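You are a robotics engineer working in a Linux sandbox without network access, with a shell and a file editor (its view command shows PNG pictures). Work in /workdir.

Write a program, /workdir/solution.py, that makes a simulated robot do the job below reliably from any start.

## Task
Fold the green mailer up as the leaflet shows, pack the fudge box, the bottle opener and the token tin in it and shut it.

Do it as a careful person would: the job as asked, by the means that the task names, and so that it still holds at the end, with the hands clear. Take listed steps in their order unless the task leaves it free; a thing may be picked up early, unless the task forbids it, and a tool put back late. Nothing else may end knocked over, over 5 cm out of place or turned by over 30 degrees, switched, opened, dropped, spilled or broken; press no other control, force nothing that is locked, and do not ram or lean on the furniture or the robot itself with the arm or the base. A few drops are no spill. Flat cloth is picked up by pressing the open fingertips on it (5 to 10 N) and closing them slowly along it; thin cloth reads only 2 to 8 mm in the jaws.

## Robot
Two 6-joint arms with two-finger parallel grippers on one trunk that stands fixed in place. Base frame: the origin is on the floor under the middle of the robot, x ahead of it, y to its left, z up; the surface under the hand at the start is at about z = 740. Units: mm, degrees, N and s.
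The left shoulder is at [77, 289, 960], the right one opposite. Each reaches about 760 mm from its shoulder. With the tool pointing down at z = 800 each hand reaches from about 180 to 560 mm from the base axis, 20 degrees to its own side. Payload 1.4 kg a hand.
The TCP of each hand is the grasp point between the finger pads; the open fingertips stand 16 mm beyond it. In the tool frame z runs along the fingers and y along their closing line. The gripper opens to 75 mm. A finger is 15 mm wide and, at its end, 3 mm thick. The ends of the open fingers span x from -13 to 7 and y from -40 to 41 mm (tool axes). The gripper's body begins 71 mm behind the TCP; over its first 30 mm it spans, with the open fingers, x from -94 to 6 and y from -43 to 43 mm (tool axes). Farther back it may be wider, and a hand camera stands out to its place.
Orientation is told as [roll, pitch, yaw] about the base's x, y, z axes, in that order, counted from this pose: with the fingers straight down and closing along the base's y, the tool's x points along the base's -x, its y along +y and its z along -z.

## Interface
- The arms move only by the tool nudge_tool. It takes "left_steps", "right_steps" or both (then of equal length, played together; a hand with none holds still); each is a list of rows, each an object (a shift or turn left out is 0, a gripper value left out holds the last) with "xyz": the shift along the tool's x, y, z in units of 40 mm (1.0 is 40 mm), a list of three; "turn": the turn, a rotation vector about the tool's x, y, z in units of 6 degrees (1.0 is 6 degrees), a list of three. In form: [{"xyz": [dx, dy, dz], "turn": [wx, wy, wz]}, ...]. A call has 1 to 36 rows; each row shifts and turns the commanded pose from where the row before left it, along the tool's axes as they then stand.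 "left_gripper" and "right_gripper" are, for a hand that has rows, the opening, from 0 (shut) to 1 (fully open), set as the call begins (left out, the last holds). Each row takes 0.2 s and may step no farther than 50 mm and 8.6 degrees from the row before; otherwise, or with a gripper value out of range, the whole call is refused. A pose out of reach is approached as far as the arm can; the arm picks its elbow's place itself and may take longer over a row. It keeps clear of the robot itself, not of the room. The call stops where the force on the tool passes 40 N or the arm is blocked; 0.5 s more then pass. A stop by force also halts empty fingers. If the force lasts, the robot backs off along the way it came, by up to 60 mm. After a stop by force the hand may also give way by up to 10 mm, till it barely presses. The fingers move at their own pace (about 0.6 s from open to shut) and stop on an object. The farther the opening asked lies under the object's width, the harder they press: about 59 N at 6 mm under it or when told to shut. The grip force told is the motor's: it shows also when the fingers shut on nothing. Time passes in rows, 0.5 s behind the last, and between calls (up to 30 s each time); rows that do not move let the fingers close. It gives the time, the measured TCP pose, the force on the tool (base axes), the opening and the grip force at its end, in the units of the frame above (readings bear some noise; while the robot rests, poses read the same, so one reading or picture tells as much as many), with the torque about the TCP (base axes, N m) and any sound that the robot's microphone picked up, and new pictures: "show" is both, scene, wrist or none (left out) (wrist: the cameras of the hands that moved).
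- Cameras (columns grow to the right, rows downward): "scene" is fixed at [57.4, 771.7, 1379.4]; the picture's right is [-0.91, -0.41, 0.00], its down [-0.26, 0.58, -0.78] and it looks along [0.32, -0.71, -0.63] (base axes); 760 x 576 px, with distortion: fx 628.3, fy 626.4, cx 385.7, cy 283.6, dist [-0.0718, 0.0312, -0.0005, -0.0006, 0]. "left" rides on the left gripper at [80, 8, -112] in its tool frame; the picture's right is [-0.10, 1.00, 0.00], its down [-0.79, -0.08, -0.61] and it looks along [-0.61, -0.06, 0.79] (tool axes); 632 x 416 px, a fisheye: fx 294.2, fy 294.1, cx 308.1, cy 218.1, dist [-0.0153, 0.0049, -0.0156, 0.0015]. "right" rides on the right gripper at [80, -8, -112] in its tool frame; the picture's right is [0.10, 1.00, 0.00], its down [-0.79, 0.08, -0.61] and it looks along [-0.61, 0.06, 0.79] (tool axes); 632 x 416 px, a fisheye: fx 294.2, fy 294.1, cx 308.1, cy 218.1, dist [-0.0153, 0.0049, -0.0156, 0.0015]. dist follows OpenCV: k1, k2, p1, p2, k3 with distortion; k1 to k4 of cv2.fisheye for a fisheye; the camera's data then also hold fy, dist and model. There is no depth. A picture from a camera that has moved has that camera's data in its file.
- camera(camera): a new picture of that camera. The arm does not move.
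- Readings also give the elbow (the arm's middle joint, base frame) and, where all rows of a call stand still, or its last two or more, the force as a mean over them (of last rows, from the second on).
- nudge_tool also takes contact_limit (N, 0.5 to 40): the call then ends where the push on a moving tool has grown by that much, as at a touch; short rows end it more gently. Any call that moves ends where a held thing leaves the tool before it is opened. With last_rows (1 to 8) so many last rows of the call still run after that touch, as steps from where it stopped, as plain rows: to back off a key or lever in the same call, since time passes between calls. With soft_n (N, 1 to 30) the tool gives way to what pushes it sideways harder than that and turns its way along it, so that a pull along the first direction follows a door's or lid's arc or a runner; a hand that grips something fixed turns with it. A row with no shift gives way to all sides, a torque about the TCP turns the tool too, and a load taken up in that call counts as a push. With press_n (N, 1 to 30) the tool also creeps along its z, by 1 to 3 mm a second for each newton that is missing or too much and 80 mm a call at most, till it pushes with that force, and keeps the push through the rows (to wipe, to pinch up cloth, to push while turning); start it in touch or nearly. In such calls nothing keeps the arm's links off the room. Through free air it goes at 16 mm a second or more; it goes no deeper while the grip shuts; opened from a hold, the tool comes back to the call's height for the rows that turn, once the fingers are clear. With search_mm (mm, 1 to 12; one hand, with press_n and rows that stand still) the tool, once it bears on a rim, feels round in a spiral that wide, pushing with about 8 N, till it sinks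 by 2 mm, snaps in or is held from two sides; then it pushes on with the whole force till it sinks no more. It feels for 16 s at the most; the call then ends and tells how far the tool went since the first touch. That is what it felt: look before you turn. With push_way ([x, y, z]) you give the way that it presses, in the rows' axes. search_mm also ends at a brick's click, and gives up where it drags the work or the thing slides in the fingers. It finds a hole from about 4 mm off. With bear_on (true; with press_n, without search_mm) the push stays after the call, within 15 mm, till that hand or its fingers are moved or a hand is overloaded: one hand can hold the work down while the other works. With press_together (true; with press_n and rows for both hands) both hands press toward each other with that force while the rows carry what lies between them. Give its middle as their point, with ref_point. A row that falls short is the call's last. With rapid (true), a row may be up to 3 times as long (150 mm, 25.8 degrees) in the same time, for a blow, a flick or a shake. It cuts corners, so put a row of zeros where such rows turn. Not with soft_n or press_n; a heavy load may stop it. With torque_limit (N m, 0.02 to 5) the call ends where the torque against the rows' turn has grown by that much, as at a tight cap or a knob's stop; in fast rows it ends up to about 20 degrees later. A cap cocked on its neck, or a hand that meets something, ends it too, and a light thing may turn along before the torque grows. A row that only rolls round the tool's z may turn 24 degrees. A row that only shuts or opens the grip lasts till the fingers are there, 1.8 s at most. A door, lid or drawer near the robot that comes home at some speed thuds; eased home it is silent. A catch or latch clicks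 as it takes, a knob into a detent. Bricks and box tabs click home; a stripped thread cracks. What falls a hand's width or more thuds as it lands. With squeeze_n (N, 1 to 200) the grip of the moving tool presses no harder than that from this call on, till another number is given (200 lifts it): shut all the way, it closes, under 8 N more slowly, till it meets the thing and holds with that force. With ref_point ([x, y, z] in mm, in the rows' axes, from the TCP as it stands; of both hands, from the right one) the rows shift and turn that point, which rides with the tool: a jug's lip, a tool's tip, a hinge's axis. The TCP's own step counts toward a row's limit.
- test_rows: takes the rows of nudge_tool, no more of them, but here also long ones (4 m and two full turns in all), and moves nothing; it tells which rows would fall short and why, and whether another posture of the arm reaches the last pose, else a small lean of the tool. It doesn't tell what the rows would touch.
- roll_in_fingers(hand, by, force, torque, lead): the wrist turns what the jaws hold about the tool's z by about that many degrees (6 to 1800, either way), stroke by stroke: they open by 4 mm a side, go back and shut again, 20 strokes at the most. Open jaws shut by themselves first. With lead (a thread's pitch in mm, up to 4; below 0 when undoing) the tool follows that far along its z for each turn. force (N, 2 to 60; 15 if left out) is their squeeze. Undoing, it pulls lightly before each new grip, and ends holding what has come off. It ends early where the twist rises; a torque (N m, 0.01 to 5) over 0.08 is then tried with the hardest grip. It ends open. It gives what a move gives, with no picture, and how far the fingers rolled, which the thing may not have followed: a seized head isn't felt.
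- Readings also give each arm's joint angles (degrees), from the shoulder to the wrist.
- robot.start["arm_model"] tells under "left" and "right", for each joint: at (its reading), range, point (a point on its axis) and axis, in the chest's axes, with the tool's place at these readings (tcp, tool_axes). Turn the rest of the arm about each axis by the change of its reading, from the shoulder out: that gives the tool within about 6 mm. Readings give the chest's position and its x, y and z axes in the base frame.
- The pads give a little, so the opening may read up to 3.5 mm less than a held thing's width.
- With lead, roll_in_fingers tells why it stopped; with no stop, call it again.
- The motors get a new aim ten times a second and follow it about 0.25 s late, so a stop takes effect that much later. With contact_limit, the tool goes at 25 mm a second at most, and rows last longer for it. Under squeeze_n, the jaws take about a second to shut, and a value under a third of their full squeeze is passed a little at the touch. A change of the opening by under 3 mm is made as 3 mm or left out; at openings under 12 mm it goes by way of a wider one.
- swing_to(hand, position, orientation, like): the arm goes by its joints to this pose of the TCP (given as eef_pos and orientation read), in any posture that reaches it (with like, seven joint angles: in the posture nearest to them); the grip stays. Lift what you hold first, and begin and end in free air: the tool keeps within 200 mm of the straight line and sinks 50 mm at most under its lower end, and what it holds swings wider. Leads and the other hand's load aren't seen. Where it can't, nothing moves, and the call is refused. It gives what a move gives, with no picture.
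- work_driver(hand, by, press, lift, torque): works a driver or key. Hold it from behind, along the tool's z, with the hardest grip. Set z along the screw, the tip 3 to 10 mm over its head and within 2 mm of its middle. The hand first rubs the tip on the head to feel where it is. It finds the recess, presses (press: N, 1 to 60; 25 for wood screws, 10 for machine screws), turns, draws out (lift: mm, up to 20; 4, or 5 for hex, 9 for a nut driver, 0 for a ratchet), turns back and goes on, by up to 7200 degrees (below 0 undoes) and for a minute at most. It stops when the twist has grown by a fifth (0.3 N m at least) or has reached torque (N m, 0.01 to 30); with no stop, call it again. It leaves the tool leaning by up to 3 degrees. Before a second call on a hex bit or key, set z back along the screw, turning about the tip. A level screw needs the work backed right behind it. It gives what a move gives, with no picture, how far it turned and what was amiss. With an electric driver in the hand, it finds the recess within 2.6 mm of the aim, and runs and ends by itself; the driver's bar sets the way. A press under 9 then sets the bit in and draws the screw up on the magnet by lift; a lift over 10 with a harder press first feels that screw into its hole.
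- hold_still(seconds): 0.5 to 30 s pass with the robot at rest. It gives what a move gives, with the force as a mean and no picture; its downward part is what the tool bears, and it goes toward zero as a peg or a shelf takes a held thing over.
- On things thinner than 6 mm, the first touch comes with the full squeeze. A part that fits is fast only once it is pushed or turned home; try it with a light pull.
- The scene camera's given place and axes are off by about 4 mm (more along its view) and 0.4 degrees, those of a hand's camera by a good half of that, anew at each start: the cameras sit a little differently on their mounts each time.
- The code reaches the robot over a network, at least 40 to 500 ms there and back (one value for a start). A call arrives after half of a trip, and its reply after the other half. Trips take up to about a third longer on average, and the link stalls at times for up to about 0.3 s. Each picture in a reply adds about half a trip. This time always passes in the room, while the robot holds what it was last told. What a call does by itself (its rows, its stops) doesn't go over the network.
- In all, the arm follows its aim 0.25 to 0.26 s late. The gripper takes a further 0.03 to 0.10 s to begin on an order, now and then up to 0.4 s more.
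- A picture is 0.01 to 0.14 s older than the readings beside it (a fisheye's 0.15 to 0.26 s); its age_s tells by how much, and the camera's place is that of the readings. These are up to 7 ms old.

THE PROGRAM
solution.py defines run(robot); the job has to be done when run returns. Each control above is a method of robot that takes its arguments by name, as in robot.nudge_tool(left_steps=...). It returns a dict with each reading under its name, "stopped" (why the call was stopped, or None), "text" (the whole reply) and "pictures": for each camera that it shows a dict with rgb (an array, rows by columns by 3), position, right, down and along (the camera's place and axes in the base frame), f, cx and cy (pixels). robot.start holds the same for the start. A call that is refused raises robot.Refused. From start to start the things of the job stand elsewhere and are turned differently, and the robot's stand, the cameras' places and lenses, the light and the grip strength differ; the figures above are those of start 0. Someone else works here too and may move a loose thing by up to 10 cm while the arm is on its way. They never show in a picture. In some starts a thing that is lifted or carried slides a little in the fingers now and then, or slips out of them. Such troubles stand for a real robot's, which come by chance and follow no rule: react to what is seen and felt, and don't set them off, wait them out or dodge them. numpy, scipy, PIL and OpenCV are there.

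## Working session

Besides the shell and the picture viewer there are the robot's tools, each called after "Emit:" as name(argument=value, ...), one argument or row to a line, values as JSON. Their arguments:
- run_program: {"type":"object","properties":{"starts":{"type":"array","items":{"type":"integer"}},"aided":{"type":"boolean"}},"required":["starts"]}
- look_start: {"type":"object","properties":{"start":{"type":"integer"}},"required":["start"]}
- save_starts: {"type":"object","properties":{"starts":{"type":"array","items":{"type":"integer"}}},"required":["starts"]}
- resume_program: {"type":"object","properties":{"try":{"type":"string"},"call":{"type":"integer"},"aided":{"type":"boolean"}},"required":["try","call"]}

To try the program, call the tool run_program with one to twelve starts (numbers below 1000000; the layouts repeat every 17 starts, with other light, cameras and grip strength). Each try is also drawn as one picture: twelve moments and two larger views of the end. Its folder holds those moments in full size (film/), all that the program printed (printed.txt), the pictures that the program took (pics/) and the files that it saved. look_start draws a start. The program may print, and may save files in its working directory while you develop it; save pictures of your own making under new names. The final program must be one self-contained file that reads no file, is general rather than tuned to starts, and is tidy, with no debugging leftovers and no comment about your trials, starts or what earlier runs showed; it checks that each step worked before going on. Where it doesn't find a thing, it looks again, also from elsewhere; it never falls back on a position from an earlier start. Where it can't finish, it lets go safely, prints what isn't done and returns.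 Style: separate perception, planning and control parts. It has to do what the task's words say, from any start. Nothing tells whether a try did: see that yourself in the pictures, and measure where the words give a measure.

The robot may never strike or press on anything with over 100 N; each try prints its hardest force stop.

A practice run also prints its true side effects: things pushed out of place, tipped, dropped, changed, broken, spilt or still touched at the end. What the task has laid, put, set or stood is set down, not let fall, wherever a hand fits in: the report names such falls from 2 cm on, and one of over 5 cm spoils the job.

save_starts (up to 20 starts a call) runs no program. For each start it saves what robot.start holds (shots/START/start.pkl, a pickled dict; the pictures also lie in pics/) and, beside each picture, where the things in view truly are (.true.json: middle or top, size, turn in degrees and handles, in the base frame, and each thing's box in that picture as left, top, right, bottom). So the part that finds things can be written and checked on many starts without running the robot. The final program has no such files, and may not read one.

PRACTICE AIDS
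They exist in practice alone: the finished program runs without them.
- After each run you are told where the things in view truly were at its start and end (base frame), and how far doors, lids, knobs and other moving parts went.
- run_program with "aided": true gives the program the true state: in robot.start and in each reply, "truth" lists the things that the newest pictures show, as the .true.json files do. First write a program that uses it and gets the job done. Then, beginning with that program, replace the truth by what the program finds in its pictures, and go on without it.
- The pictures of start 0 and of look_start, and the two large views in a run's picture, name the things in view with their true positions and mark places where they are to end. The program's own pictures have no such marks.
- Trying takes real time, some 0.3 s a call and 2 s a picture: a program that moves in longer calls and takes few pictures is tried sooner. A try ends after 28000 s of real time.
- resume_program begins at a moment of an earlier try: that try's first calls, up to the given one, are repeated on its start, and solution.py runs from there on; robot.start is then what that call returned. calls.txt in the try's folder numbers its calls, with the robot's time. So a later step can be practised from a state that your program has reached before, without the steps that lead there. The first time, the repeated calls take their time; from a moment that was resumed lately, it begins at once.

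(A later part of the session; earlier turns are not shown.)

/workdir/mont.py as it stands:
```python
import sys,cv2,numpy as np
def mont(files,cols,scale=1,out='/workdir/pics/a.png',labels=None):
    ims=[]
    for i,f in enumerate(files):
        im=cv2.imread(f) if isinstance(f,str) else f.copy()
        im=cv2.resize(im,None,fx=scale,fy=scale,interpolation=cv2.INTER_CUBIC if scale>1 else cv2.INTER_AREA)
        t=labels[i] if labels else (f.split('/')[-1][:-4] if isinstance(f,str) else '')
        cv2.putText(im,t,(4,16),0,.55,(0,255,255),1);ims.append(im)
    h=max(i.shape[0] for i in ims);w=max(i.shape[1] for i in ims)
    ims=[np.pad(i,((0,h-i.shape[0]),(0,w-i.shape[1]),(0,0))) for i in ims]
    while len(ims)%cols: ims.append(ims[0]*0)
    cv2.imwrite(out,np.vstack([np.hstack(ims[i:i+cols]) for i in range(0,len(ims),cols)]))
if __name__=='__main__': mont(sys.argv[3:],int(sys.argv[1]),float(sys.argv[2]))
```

View /workdir/pics/a.png

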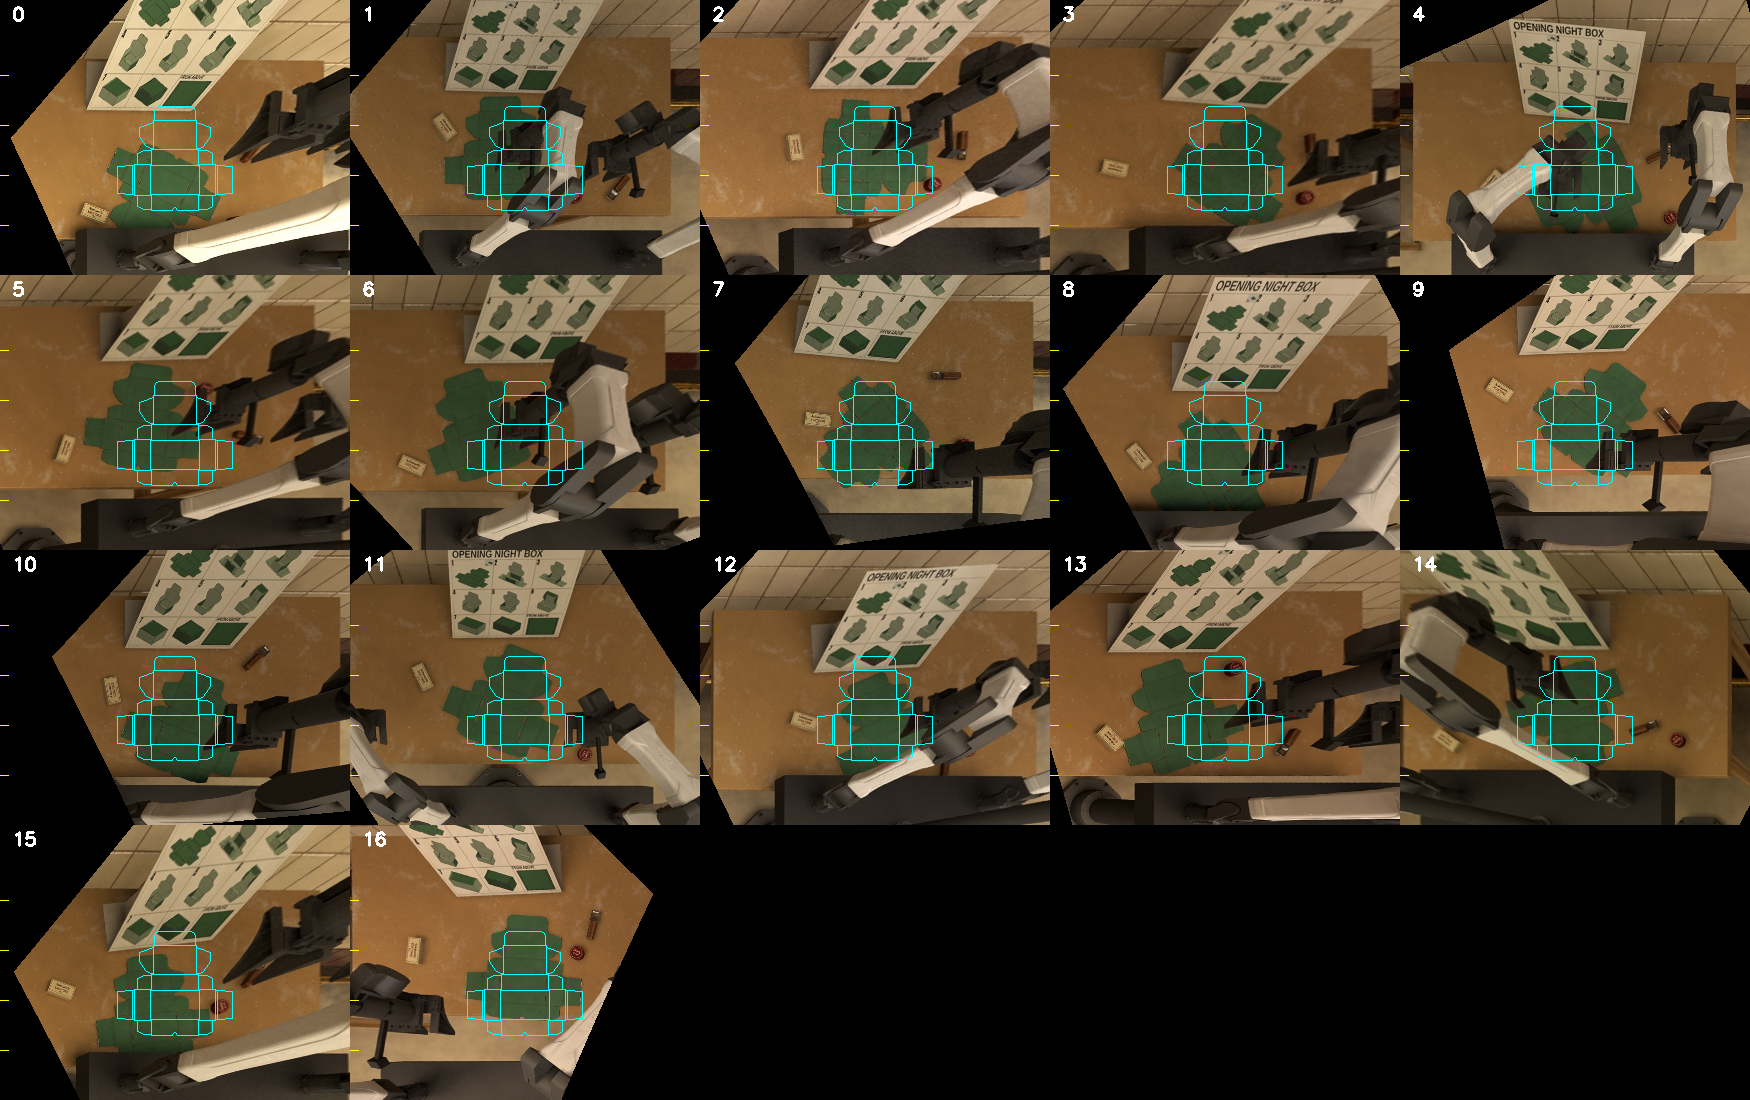

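Emit:
run_program(
  starts=[17,21,24,26,29,30],
  aided=true,
)

```text
start 17: the program ran to its end; ended at 22 s after 16 calls; force stops 0; side effects: none; picture: runs/040_start17/film.png
truly, at the start (base frame, mm): green mailer middle [362.0, 49.0, 741.0], turned 65.0 degrees; fudge box middle [244.0, 335.0, 748.0], turned -111.0 degrees; green mailer inside top [359.0, 50.0, 743.0], turned 65.0 degrees; bottle opener middle [499.0, -297.0, 748.0], turned -38.0 degrees; token tin middle [206.0, -227.0, 748.0], turned -25.0 degrees; green mailer left wall top middle [292.0, -100.0, 741.0], turned to 0.0 degrees (shut 90.0, open 0.0); green mailer left inner wall middle [277.0, -131.0, 741.0], turned to 0.0 degrees (shut 90.0, open 0.0); green mailer left outer wall middle [307.0, -69.0, 741.0], turned to -0.0 degrees (shut 90.0, open 0.0); green mailer left front ear middle [391.0, -99.0, 741.0], turned to -0.0 degrees (shut 90.0, open 0.0); green mailer back wall middle [281.0, 88.0, 741.0], turned to -0.0 degrees (shut 90.0, open 0.0); green mailer left back ear middle [230.0, -22.0, 741.0], turned to 0.0 degrees (shut 90.0, open 0.0); green mailer right back ear middle [334.0, 196.0, 741.0], turned to 0.0 degrees (shut 90.0, open 0.0); green mailer lid middle [200.0, 126.0, 741.0], turned to -0.0 degrees (shut 90.0, open 0.0); green mailer right outer wall middle [418.0, 166.0, 741.0], turned to -0.0 degrees (shut 90.0, open 0.0); green mailer right lid wing middle [247.0, 226.0, 741.0], turned to 0.0 degrees (shut 90.0, open 0.0); green mailer front wall middle [444.0, 10.0, 741.0], turned to 0.0 degrees (shut 90.0, open 0.0)
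truly, at the end (base frame, mm): green mailer middle [362.0, 49.0, 741.0], turned 65.0 degrees; fudge box middle [244.0, 335.0, 748.0], turned -111.0 degrees; green mailer inside top [359.0, 50.0, 743.0], turned 65.0 degrees; bottle opener middle [499.0, -297.0, 748.0], turned -38.0 degrees; token tin middle [206.0, -227.0, 748.0], turned -25.0 degrees; green mailer right lid wing middle [247.0, 226.0, 741.0], turned to 0.0 degrees (shut 90.0, open 0.0); green mailer left inner wall middle [277.0, -131.0, 741.0], turned to 0.0 degrees (shut 90.0, open 0.0); green mailer right back ear middle [334.0, 196.0, 741.0], turned to 0.0 degrees (shut 90.0, open 0.0); green mailer left wall top middle [292.0, -100.0, 741.0], turned to 0.0 degrees (shut 90.0, open 0.0); green mailer tuck flap middle [123.0, 162.0, 741.0], turned to -0.0 degrees (shut 90.0, open 0.0); green mailer lid middle [200.0, 126.0, 741.0], turned to -0.0 degrees (shut 90.0, open 0.0); green mailer left outer wall middle [307.0, -69.0, 741.0], turned to -0.0 degrees (shut 90.0, open 0.0); green mailer right inner wall middle [448.0, 229.0, 741.0], turned to 0.0 degrees (shut 90.0, open 0.0); green mailer right wall top middle [433.0, 198.0, 741.0], turned to 0.0 degrees (shut 90.0, open 0.0); green mailer left back ear middle [230.0, -22.0, 741.0], turned to 0.0 degrees (shut 90.0, open 0.0); green mailer right outer wall middle [418.0, 166.0, 741.0], turned to -0.0 degrees (shut 90.0, open 0.0)
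truly, parts that move: green mailer left wall top turns from 90 (shut) to 0 (open) degrees: 0 at the start, 0 to 0 on the way, 0 at the end; green mailer left inner wall turns from 90 (shut) to 0 (open) degrees: 0 at the start, 0 to 0 on the way, 0 at the end; green mailer left outer wall turns from 90 (shut) to 0 (open) degrees: -0 at the start, -0 to -0 on the way, -0 at the end; green mailer left front ear turns from 90 (shut) to 0 (open) degrees: -0 at the start, -0 to -0 on the way, -0 at the end; green mailer back wall turns from 90 (shut) to 0 (open) degrees: -0 at the start, -0 to -0 on the way, -0 at the end; green mailer left back ear turns from 90 (shut) to 0 (open) degrees: 0 at the start, 0 to 0 on the way, 0 at the end; green mailer right back ear turns from 90 (shut) to 0 (open) degrees: 0 at the start, 0 to 0 on the way, 0 at the end; green mailer lid turns from 90 (shut) to 0 (open) degrees: -0 at the start, -0 to -0 on the way, -0 at the end

start 21: the program ran to its end; ended at 32 s after 16 calls; force stops 0; side effects: none; picture: runs/040_start21/film.png
truly, at the start (base frame, mm): green mailer middle [391.0, -108.0, 741.0], turned 26.0 degrees; fudge box middle [374.0, 326.0, 748.0], turned -40.0 degrees; green mailer inside top [389.0, -104.0, 743.0], turned 26.0 degrees; bottle opener middle [487.0, -338.0, 748.0], turned -63.0 degrees; token tin middle [236.0, -382.0, 748.0], turned 33.0 degrees; green mailer left front ear middle [321.0, -241.0, 741.0], turned to -0.0 degrees (shut 90.0, open 0.0); green mailer left outer wall middle [274.0, -164.0, 741.0], turned to -0.0 degrees (shut 90.0, open 0.0); green mailer left wall top middle [243.0, -180.0, 741.0], turned to 0.0 degrees (shut 90.0, open 0.0); green mailer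 left inner wall middle [212.0, -195.0, 741.0], turned to 0.0 degrees (shut 90.0, open 0.0); green mailer front wall middle [430.0, -189.0, 741.0], turned to 0.0 degrees (shut 90.0, open 0.0); green mailer lid middle [312.0, 54.0, 741.0], turned to -0.0 degrees (shut 90.0, open 0.0); green mailer left lid wing middle [213.0, 6.0, 741.0], turned to 0.0 degrees (shut 90.0, open 0.0); green mailer tuck flap middle [275.0, 130.0, 741.0], turned to -0.0 degrees (shut 90.0, open 0.0); green mailer left back ear middle [243.0, -80.0, 741.0], turned to 0.0 degrees (shut 90.0, open 0.0); green mailer back wall middle [351.0, -26.0, 741.0], turned to -0.0 degrees (shut 90.0, open 0.0); green mailer right lid wing middle [411.0, 103.0, 741.0], turned to 0.0 degrees (shut 90.0, open 0.0)
truly, at the end (base frame, mm): green mailer middle [391.0, -108.0, 741.0], turned 26.0 degrees; fudge box middle [374.0, 326.0, 748.0], turned -40.0 degrees; green mailer inside top [389.0, -104.0, 743.0], turned 26.0 degrees; bottle opener middle [487.0, -338.0, 748.0], turned -63.0 degrees; token tin middle [236.0, -382.0, 748.0], turned 33.0 degrees; green mailer left front ear middle [321.0, -241.0, 741.0], turned to -0.0 degrees (shut 90.0, open 0.0); green mailer left inner wall middle [212.0, -195.0, 741.0], turned to 0.0 degrees (shut 90.0, open 0.0); green mailer left wall top middle [243.0, -180.0, 741.0], turned to 0.0 degrees (shut 90.0, open 0.0); green mailer left outer wall middle [274.0, -164.0, 741.0], turned to -0.0 degrees (shut 90.0, open 0.0); green mailer tuck flap middle [275.0, 130.0, 741.0], turned to -0.0 degrees (shut 90.0, open 0.0); green mailer right lid wing middle [411.0, 103.0, 741.0], turned to 0.0 degrees (shut 90.0, open 0.0); green mailer front wall middle [430.0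, -189.0, 741.0], turned to 0.0 degrees (shut 90.0, open 0.0); green mailer lid middle [312.0, 54.0, 741.0], turned to -0.0 degrees (shut 90.0, open 0.0); green mailer left back ear middle [243.0, -80.0, 741.0], turned to 0.0 degrees (shut 90.0, open 0.0); green mailer right back ear middle [461.0, 26.0, 741.0], turned to 0.0 degrees (shut 90.0, open 0.0); green mailer back wall middle [351.0, -26.0, 741.0], turned to -0.0 degrees (shut 90.0, open 0.0)
truly, parts that move: green mailer left front ear turns from 90 (shut) to 0 (open) degrees: -0 at the start, -0 to -0 on the way, -0 at the end; green mailer left outer wall turns from 90 (shut) to 0 (open) degrees: -0 at the start, -0 to -0 on the way, -0 at the end; green mailer left wall top turns from 90 (shut) to 0 (open) degrees: 0 at the start, 0 to 0 on the way, 0 at the end; green mailer left inner wall turns from 90 (shut) to 0 (open) degrees: 0 at the start, 0 to 0 on the way, 0 at the end; green mailer front wall turns from 90 (shut) to 0 (open) degrees: 0 at the start, 0 to 0 on the way, 0 at the end; green mailer lid turns from 90 (shut) to 0 (open) degrees: -0 at the start, -0 to -0 on the way, -0 at the end; green mailer left lid wing turns from 90 (shut) to 0 (open) degrees: 0 at the start, 0 to 0 on the way, 0 at the end; green mailer tuck flap turns from 90 (shut) to 0 (open) degrees: -0 at the start, -0 to -0 on the way, -0 at the end

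start 24: the program ran to its end; ended at 27 s after 16 calls; force stops 0; side effects: none; picture: runs/040_start24/film.png
truly, at the start (base frame, mm): green mailer middle [503.0, -48.0, 741.0], turned 42.0 degrees; fudge box middle [526.0, 233.0, 748.0], turned -97.0 degrees; green mailer inside top [501.0, -45.0, 743.0], turned 42.0 degrees; bottle opener middle [704.0, -279.0, 748.0], turned 90.0 degrees; token tin middle [425.0, -353.0, 748.0], turned -107.0 degrees; green mailer left lid wing middle [300.0, 11.0, 741.0], turned to 0.0 degrees (shut 90.0, open 0.0); green mailer tuck flap middle [325.0, 148.0, 741.0], turned to -0.0 degrees (shut 90.0, open 0.0); green mailer lid middle [383.0, 84.0, 741.0], turned to -0.0 degrees (shut 90.0, open 0.0); green mailer left back ear middle [354.0, -64.0, 741.0], turned to 0.0 degrees (shut 90.0, open 0.0); green mailer back wall middle [442.0, 19.0, 741.0], turned to -0.0 degrees (shut 90.0, open 0.0); green mailer left inner wall middle [356.0, -182.0, 741.0], turned to 0.0 degrees (shut 90.0, open 0.0); green mailer left wall top middle [381.0, -159.0, 741.0], turned to 0.0 degrees (shut 90.0, open 0.0); green mailer left outer wall middle [407.0, -136.0, 741.0], turned to -0.0 degrees (shut 90.0, open 0.0); green mailer right lid wing middle [464.0, 159.0, 741.0], turned to 0.0 degrees (shut 90.0, open 0.0); green mailer left front ear middle [473.0, -196.0, 741.0], turned to -0.0 degrees (shut 90.0, open 0.0); green mailer right back ear middle [533.0, 99.0, 741.0], turned to 0.0 degrees (shut 90.0, open 0.0)
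truly, at the end (base frame, mm): green mailer middle [503.0, -48.0, 741.0], turned 42.0 degrees; fudge box middle [526.0, 233.0, 748.0], turned -97.0 degrees; green mailer inside top [501.0, -45.0, 743.0], turned 42.0 degrees; bottle opener middle [704.0, -279.0, 748.0], turned 90.0 degrees; token tin middle [425.0, -353.0, 748.0], turned -107.0 degrees; green mailer right lid wing middle [464.0, 159.0, 741.0], turned to 0.0 degrees (shut 90.0, open 0.0); green mailer right back ear middle [533.0, 99.0, 741.0], turned to 0.0 degrees (shut 90.0, open 0.0); green mailer left front ear middle [473.0, -196.0, 741.0], turned to -0.0 degrees (shut 90.0, open 0.0); green mailer left inner wall middle [356.0, -182.0, 741.0], turned to 0.0 degrees (shut 90.0, open 0.0); green mailer right inner wall middle [651.0, 85.0, 741.0], turned to 0.0 degrees (shut 90.0, open 0.0); green mailer right wall top middle [625.0, 62.0, 741.0], turned to 0.0 degrees (shut 90.0, open 0.0); green mailer left wall top middle [381.0, -159.0, 741.0], turned to 0.0 degrees (shut 90.0, open 0.0); green mailer lid middle [383.0, 84.0, 741.0], turned to -0.0 degrees (shut 90.0, open 0.0); green mailer right outer wall middle [599.0, 39.0, 741.0], turned to -0.0 degrees (shut 90.0, open 0.0); green mailer tuck flap middle [325.0, 148.0, 741.0], turned to -0.0 degrees (shut 90.0, open 0.0); green mailer left outer wall middle [407.0, -136.0, 741.0], turned to -0.0 degrees (shut 90.0, open 0.0)
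truly, parts that move: green mailer left lid wing turns from 90 (shut) to 0 (open) degrees: 0 at the start, 0 to 0 on the way, 0 at the end; green mailer tuck flap turns from 90 (shut) to 0 (open) degrees: -0 at the start, -0 to -0 on the way, -0 at the end; green mailer lid turns from 90 (shut) to 0 (open) degrees: -0 at the start, -0 to -0 on the way, -0 at the end; green mailer left back ear turns from 90 (shut) to 0 (open) degrees: 0 at the start, 0 to 0 on the way, 0 at the end; green mailer back wall turns from 90 (shut) to 0 (open) degrees: -0 at the start, -0 to -0 on the way, -0 at the end; green mailer left inner wall turns from 90 (shut) to 0 (open) degrees: 0 at the start, 0 to 0 on the way, 0 at the end; green mailer left wall top turns from 90 (shut) to 0 (open) degrees: 0 at the start, 0 to 0 on the way, 0 at the end; green mailer left outer wall turns from 90 (shut) to 0 (open) degrees: -0 at the start, -0 to -0 on the way, -0 at the end

start 26: the program ran to its end; ended at 31 s after 16 calls; force stops 0; side effects: none; picture: runs/040_start26/film.png
truly, at the start (base frame, mm): green mailer middle [465.0, -42.0, 741.0], turned -127.0 degrees; fudge box middle [629.0, 309.0, 748.0], turned -124.0 degrees; green mailer inside top [468.0, -44.0, 743.0], turned -127.0 degrees; bottle opener middle [508.0, -359.0, 748.0], turned 39.0 degrees; token tin middle [377.0, -327.0, 748.0], turned -23.0 degrees; green mailer right inner wall middle [346.0, -201.0, 741.0], turned to 0.0 degrees (shut 90.0, open 0.0); green mailer right wall top middle [367.0, -174.0, 741.0], turned to 0.0 degrees (shut 90.0, open 0.0); green mailer right outer wall middle [387.0, -146.0, 741.0], turned to -0.0 degrees (shut 90.0, open 0.0); green mailer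 front wall middle [392.0, 12.0, 741.0], turned to 0.0 degrees (shut 90.0, open 0.0); green mailer right front ear middle [321.0, -86.0, 741.0], turned to -0.0 degrees (shut 90.0, open 0.0); green mailer right back ear middle [464.0, -192.0, 741.0], turned to 0.0 degrees (shut 90.0, open 0.0); green mailer left front ear middle [466.0, 109.0, 741.0], turned to -0.0 degrees (shut 90.0, open 0.0); green mailer right lid wing middle [544.0, -238.0, 741.0], turned to 0.0 degrees (shut 90.0, open 0.0); green mailer back wall middle [538.0, -96.0, 741.0], turned to -0.0 degrees (shut 90.0, open 0.0); green mailer left outer wall middle [542.0, 63.0, 741.0], turned to -0.0 degrees (shut 90.0, open 0.0); green mailer lid middle [609.0, -149.0, 741.0], turned to -0.0 degrees (shut 90.0, open 0.0)
truly, at the end (base frame, mm): green mailer middle [465.0, -42.0, 741.0], turned -127.0 degrees; fudge box middle [629.0, 309.0, 748.0], turned -124.0 degrees; green mailer inside top [468.0, -44.0, 743.0], turned -127.0 degrees; bottle opener middle [508.0, -359.0, 748.0], turned 39.0 degrees; token tin middle [377.0, -327.0, 748.0], turned -23.0 degrees; green mailer right inner wall middle [346.0, -201.0, 741.0], turned to 0.0 degrees (shut 90.0, open 0.0); green mailer right wall top middle [367.0, -174.0, 741.0], turned to 0.0 degrees (shut 90.0, open 0.0); green mailer right back ear middle [464.0, -192.0, 741.0], turned to 0.0 degrees (shut 90.0, open 0.0); green mailer right outer wall middle [387.0, -146.0, 741.0], turned to -0.0 degrees (shut 90.0, open 0.0); green mailer left inner wall middle [584.0, 118.0, 741.0], turned to 0.0 degrees (shut 90.0, open 0.0); green mailer right lid wing middle [544.0, -238.0, 741.0], turned to 0.0 degrees (shut 90.0, open 0.0); green mailer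 left wall top middle [563.0, 91.0, 741.0], turned to 0.0 degrees (shut 90.0, open 0.0); green mailer left front ear middle [466.0, 109.0, 741.0], turned to -0.0 degrees (shut 90.0, open 0.0); green mailer right front ear middle [321.0, -86.0, 741.0], turned to -0.0 degrees (shut 90.0, open 0.0); green mailer left outer wall middle [542.0, 63.0, 741.0], turned to -0.0 degrees (shut 90.0, open 0.0); green mailer back wall middle [538.0, -96.0, 741.0], turned to -0.0 degrees (shut 90.0, open 0.0)
truly, parts that move: green mailer right inner wall turns from 90 (shut) to 0 (open) degrees: 0 at the start, 0 to 0 on the way, 0 at the end; green mailer right wall top turns from 90 (shut) to 0 (open) degrees: 0 at the start, 0 to 0 on the way, 0 at the end; green mailer right outer wall turns from 90 (shut) to 0 (open) degrees: -0 at the start, -0 to -0 on the way, -0 at the end; green mailer front wall turns from 90 (shut) to 0 (open) degrees: 0 at the start, 0 to 0 on the way, 0 at the end; green mailer right front ear turns from 90 (shut) to 0 (open) degrees: -0 at the start, -0 to -0 on the way, -0 at the end; green mailer right back ear turns from 90 (shut) to 0 (open) degrees: 0 at the start, 0 to 0 on the way, 0 at the end; green mailer left front ear turns from 90 (shut) to 0 (open) degrees: -0 at the start, -0 to -0 on the way, -0 at the end; green mailer right lid wing turns from 90 (shut) to 0 (open) degrees: 0 at the start, 0 to 0 on the way, 0 at the end

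start 29: the program ran to its end; ended at 21 s after 16 calls; force stops 0; side effects: none; picture: runs/040_start29/film.png
truly, at the start (base frame, mm): green mailer middle [320.0, -74.0, 741.0], turned -67.0 degrees; fudge box middle [413.0, 294.0, 748.0], turned -107.0 degrees; green mailer inside top [323.0, -72.0, 743.0], turned -67.0 degrees; bottle opener middle [252.0, -273.0, 748.0], turned -6.0 degrees; token tin middle [302.0, -360.0, 748.0], turned -76.0 degrees; green mailer left outer wall middle [268.0, 46.0, 741.0], turned to -0.0 degrees (shut 90.0, open 0.0); green mailer left wall top middle [254.0, 78.0, 741.0], turned to 0.0 degrees (shut 90.0, open 0.0); green mailer left inner wall middle [241.0, 109.0, 741.0], turned to 0.0 degrees (shut 90.0, open 0.0); green mailer left front ear middle [190.0, 2.0, 741.0], turned to -0.0 degrees (shut 90.0, open 0.0); green mailer left back ear middle [353.0, 73.0, 741.0], turned to 0.0 degrees (shut 90.0, open 0.0); green mailer right front ear middle [286.0, -220.0, 741.0], turned to -0.0 degrees (shut 90.0, open 0.0); green mailer right outer wall middle [371.0, -193.0, 741.0], turned to -0.0 degrees (shut 90.0, open 0.0); green mailer right wall top middle [385.0, -225.0, 741.0], turned to 0.0 degrees (shut 90.0, open 0.0); green mailer right inner wall middle [399.0, -257.0, 741.0], turned to 0.0 degrees (shut 90.0, open 0.0); green mailer front wall middle [237.0, -109.0, 741.0], turned to 0.0 degrees (shut 90.0, open 0.0); green mailer back wall middle [403.0, -38.0, 741.0], turned to -0.0 degrees (shut 90.0, open 0.0)
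truly, at the end (base frame, mm): green mailer middle [320.0, -74.0, 741.0], turned -67.0 degrees; fudge box middle [413.0, 294.0, 748.0], turned -107.0 degrees; green mailer inside top [323.0, -72.0, 743.0], turned -67.0 degrees; bottle opener middle [252.0, -273.0, 748.0], turned -6.0 degrees; token tin middle [302.0, -360.0, 748.0], turned -76.0 degrees; green mailer right inner wall middle [399.0, -257.0, 741.0], turned to 0.0 degrees (shut 90.0, open 0.0); green mailer right front ear middle [286.0, -220.0, 741.0], turned to -0.0 degrees (shut 90.0, open 0.0); green mailer right wall top middle [385.0, -225.0, 741.0], turned to 0.0 degrees (shut 90.0, open 0.0); green mailer right outer wall middle [371.0, -193.0, 741.0], turned to -0.0 degrees (shut 90.0, open 0.0); green mailer left lid wing middle [441.0, 99.0, 741.0], turned to 0.0 degrees (shut 90.0, open 0.0); green mailer left back ear middle [353.0, 73.0, 741.0], turned to 0.0 degrees (shut 90.0, open 0.0); green mailer left inner wall middle [241.0, 109.0, 741.0], turned to 0.0 degrees (shut 90.0, open 0.0); green mailer right back ear middle [449.0, -150.0, 741.0], turned to 0.0 degrees (shut 90.0, open 0.0); green mailer front wall middle [237.0, -109.0, 741.0], turned to 0.0 degrees (shut 90.0, open 0.0); green mailer left wall top middle [254.0, 78.0, 741.0], turned to 0.0 degrees (shut 90.0, open 0.0); green mailer left outer wall middle [268.0, 46.0, 741.0], turned to -0.0 degrees (shut 90.0, open 0.0)
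truly, parts that move: green mailer left outer wall turns from 90 (shut) to 0 (open) degrees: -0 at the start, -0 to -0 on the way, -0 at the end; green mailer left wall top turns from 90 (shut) to 0 (open) degrees: 0 at the start, 0 to 0 on the way, 0 at the end; green mailer left inner wall turns from 90 (shut) to 0 (open) degrees: 0 at the start, 0 to 0 on the way, 0 at the end; green mailer left front ear turns from 90 (shut) to 0 (open) degrees: -0 at the start, -0 to -0 on the way, -0 at the end; green mailer left back ear turns from 90 (shut) to 0 (open) degrees: 0 at the start, 0 to 0 on the way, 0 at the end; green mailer right front ear turns from 90 (shut) to 0 (open) degrees: -0 at the start, -0 to -0 on the way, -0 at the end; green mailer right outer wall turns from 90 (shut) to 0 (open) degrees: -0 at the start, -0 to -0 on the way, -0 at the end; green mailer right wall top turns from 90 (shut) to 0 (open) degrees: 0 at the start, 0 to 0 on the way, 0 at the end

start 30: the program ran to its end; ended at 29 s after 16 calls; force stops 0; side effects: none; picture: runs/040_start30/film.png
truly, at the start (base frame, mm): green mailer middle [353.0, 192.0, 741.0], turned -72.0 degrees; fudge box middle [340.0, 485.0, 748.0], turned 43.0 degrees; green mailer inside top [357.0, 194.0, 743.0], turned -72.0 degrees; bottle opener middle [323.0, -199.0, 748.0], turned 148.0 degrees; token tin middle [607.0, 9.0, 748.0], turned -68.0 degrees; green mailer right front ear middle [306.0, 49.0, 741.0], turned to -0.0 degrees (shut 90.0, open 0.0); green mailer right outer wall middle [393.0, 69.0, 741.0], turned to -0.0 degrees (shut 90.0, open 0.0); green mailer right wall top middle [404.0, 36.0, 741.0], turned to 0.0 degrees (shut 90.0, open 0.0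); green mailer right inner wall middle [415.0, 3.0, 741.0], turned to 0.0 degrees (shut 90.0, open 0.0); green mailer front wall middle [267.0, 164.0, 741.0], turned to 0.0 degrees (shut 90.0, open 0.0); green mailer left front ear middle [231.0, 280.0, 741.0], turned to -0.0 degrees (shut 90.0, open 0.0); green mailer left outer wall middle [313.0, 316.0, 741.0], turned to -0.0 degrees (shut 90.0, open 0.0); green mailer left wall top middle [302.0, 349.0, 741.0], turned to 0.0 degrees (shut 90.0, open 0.0); green mailer left inner wall middle [291.0, 382.0, 741.0], turned to 0.0 degrees (shut 90.0, open 0.0); green mailer right back ear middle [475.0, 105.0, 741.0], turned to 0.0 degrees (shut 90.0, open 0.0); green mailer left back ear middle [400.0, 335.0, 741.0], turned to 0.0 degrees (shut 90.0, open 0.0)
truly, at the end (base frame, mm): green mailer middle [353.0, 192.0, 741.0], turned -72.0 degrees; fudge box middle [340.0, 485.0, 748.0], turned 43.0 degrees; green mailer inside top [357.0, 194.0, 743.0], turned -72.0 degrees; bottle opener middle [323.0, -199.0, 748.0], turned 148.0 degrees; token tin middle [607.0, 9.0, 748.0], turned -68.0 degrees; green mailer left inner wall middle [291.0, 382.0, 741.0], turned to 0.0 degrees (shut 90.0, open 0.0); green mailer left wall top middle [302.0, 349.0, 741.0], turned to 0.0 degrees (shut 90.0, open 0.0); green mailer right inner wall middle [415.0, 3.0, 741.0], turned to 0.0 degrees (shut 90.0, open 0.0); green mailer right back ear middle [475.0, 105.0, 741.0], turned to 0.0 degrees (shut 90.0, open 0.0); green mailer left back ear middle [400.0, 335.0, 741.0], turned to 0.0 degrees (shut 90.0, open 0.0); green mailer right wall top middle [404.0, 36.0, 741.0], turned to 0.0 degrees (shut 90.0, open 0.0); green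 mailer right lid wing middle [558.0, 143.0, 741.0], turned to 0.0 degrees (shut 90.0, open 0.0); green mailer left outer wall middle [313.0, 316.0, 741.0], turned to -0.0 degrees (shut 90.0, open 0.0); green mailer right outer wall middle [393.0, 69.0, 741.0], turned to -0.0 degrees (shut 90.0, open 0.0); green mailer left lid wing middle [490.0, 353.0, 741.0], turned to 0.0 degrees (shut 90.0, open 0.0); green mailer left front ear middle [231.0, 280.0, 741.0], turned to -0.0 degrees (shut 90.0, open 0.0)
truly, parts that move: green mailer right front ear turns from 90 (shut) to 0 (open) degrees: -0 at the start, -0 to -0 on the way, -0 at the end; green mailer right outer wall turns from 90 (shut) to 0 (open) degrees: -0 at the start, -0 to -0 on the way, -0 at the end; green mailer right wall top turns from 90 (shut) to 0 (open) degrees: 0 at the start, 0 to 0 on the way, 0 at the end; green mailer right inner wall turns from 90 (shut) to 0 (open) degrees: 0 at the start, 0 to 0 on the way, 0 at the end; green mailer front wall turns from 90 (shut) to 0 (open) degrees: 0 at the start, 0 to 0 on the way, 0 at the end; green mailer left front ear turns from 90 (shut) to 0 (open) degrees: -0 at the start, -0 to -0 on the way, -0 at the end; green mailer left outer wall turns from 90 (shut) to 0 (open) degrees: -0 at the start, -0 to -0 on the way, -0 at the end; green mailer left wall top turns from 90 (shut) to 0 (open) degrees: 0 at the start, 0 to 0 on the way, 0 at the end
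```

```bash
cd /workdir; for d in runs/040_*; do echo $d $(cat $d/log.txt | tr '\n' ' '); done; ls runs/040_start17 runs/040_start17/pics | head -50
```

```text
runs/040_start17 wall 1798327293.68 STOP None ["right hand out of reach, approached as far as the arm can: row 16 (row 16: the arm would meet the robot's body; short by 10.0 mm and 1.0 degrees)"] wall 1798327333.22 21.8
runs/040_start21 wall 1798327243.22 wall 1798327303.93 31.5
runs/040_start24 wall 1798327291.33 wall 1798327337.91 27.0
runs/040_start26 wall 1798327243.49 wall 1798327304.27 30.5
runs/040_start29 wall 1798327243.29 wall 1798327290.12 20.5
runs/040_start30 wall 1798327243.23 wall 1798327301.78 28.9
runs/040_start17:
calls.txt
film
film.png
log.txt
pics
printed.txt
solution.py
views.pkl

runs/040_start17/pics:
000_left.json
000_left.png
000_right.json
000_right.png
000_scene.json
000_scene.png
002_scene.json
002_scene.png
003_left.json
003_left.png
004_right.json
004_right.png
006_left.json
006_left.png
007_right.json
007_right.png
010_left.json
010_left.png
014_right.json
014_right.png
018_right.json
018_right.png
```

```bash
cd /workdir; python3 mont.py 3 0.9 runs/040_start21/pics/00[2-7]*.png runs/040_start21/pics/01*.png runs/040_start24/pics/01*.png
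```

```text
(no output)
```

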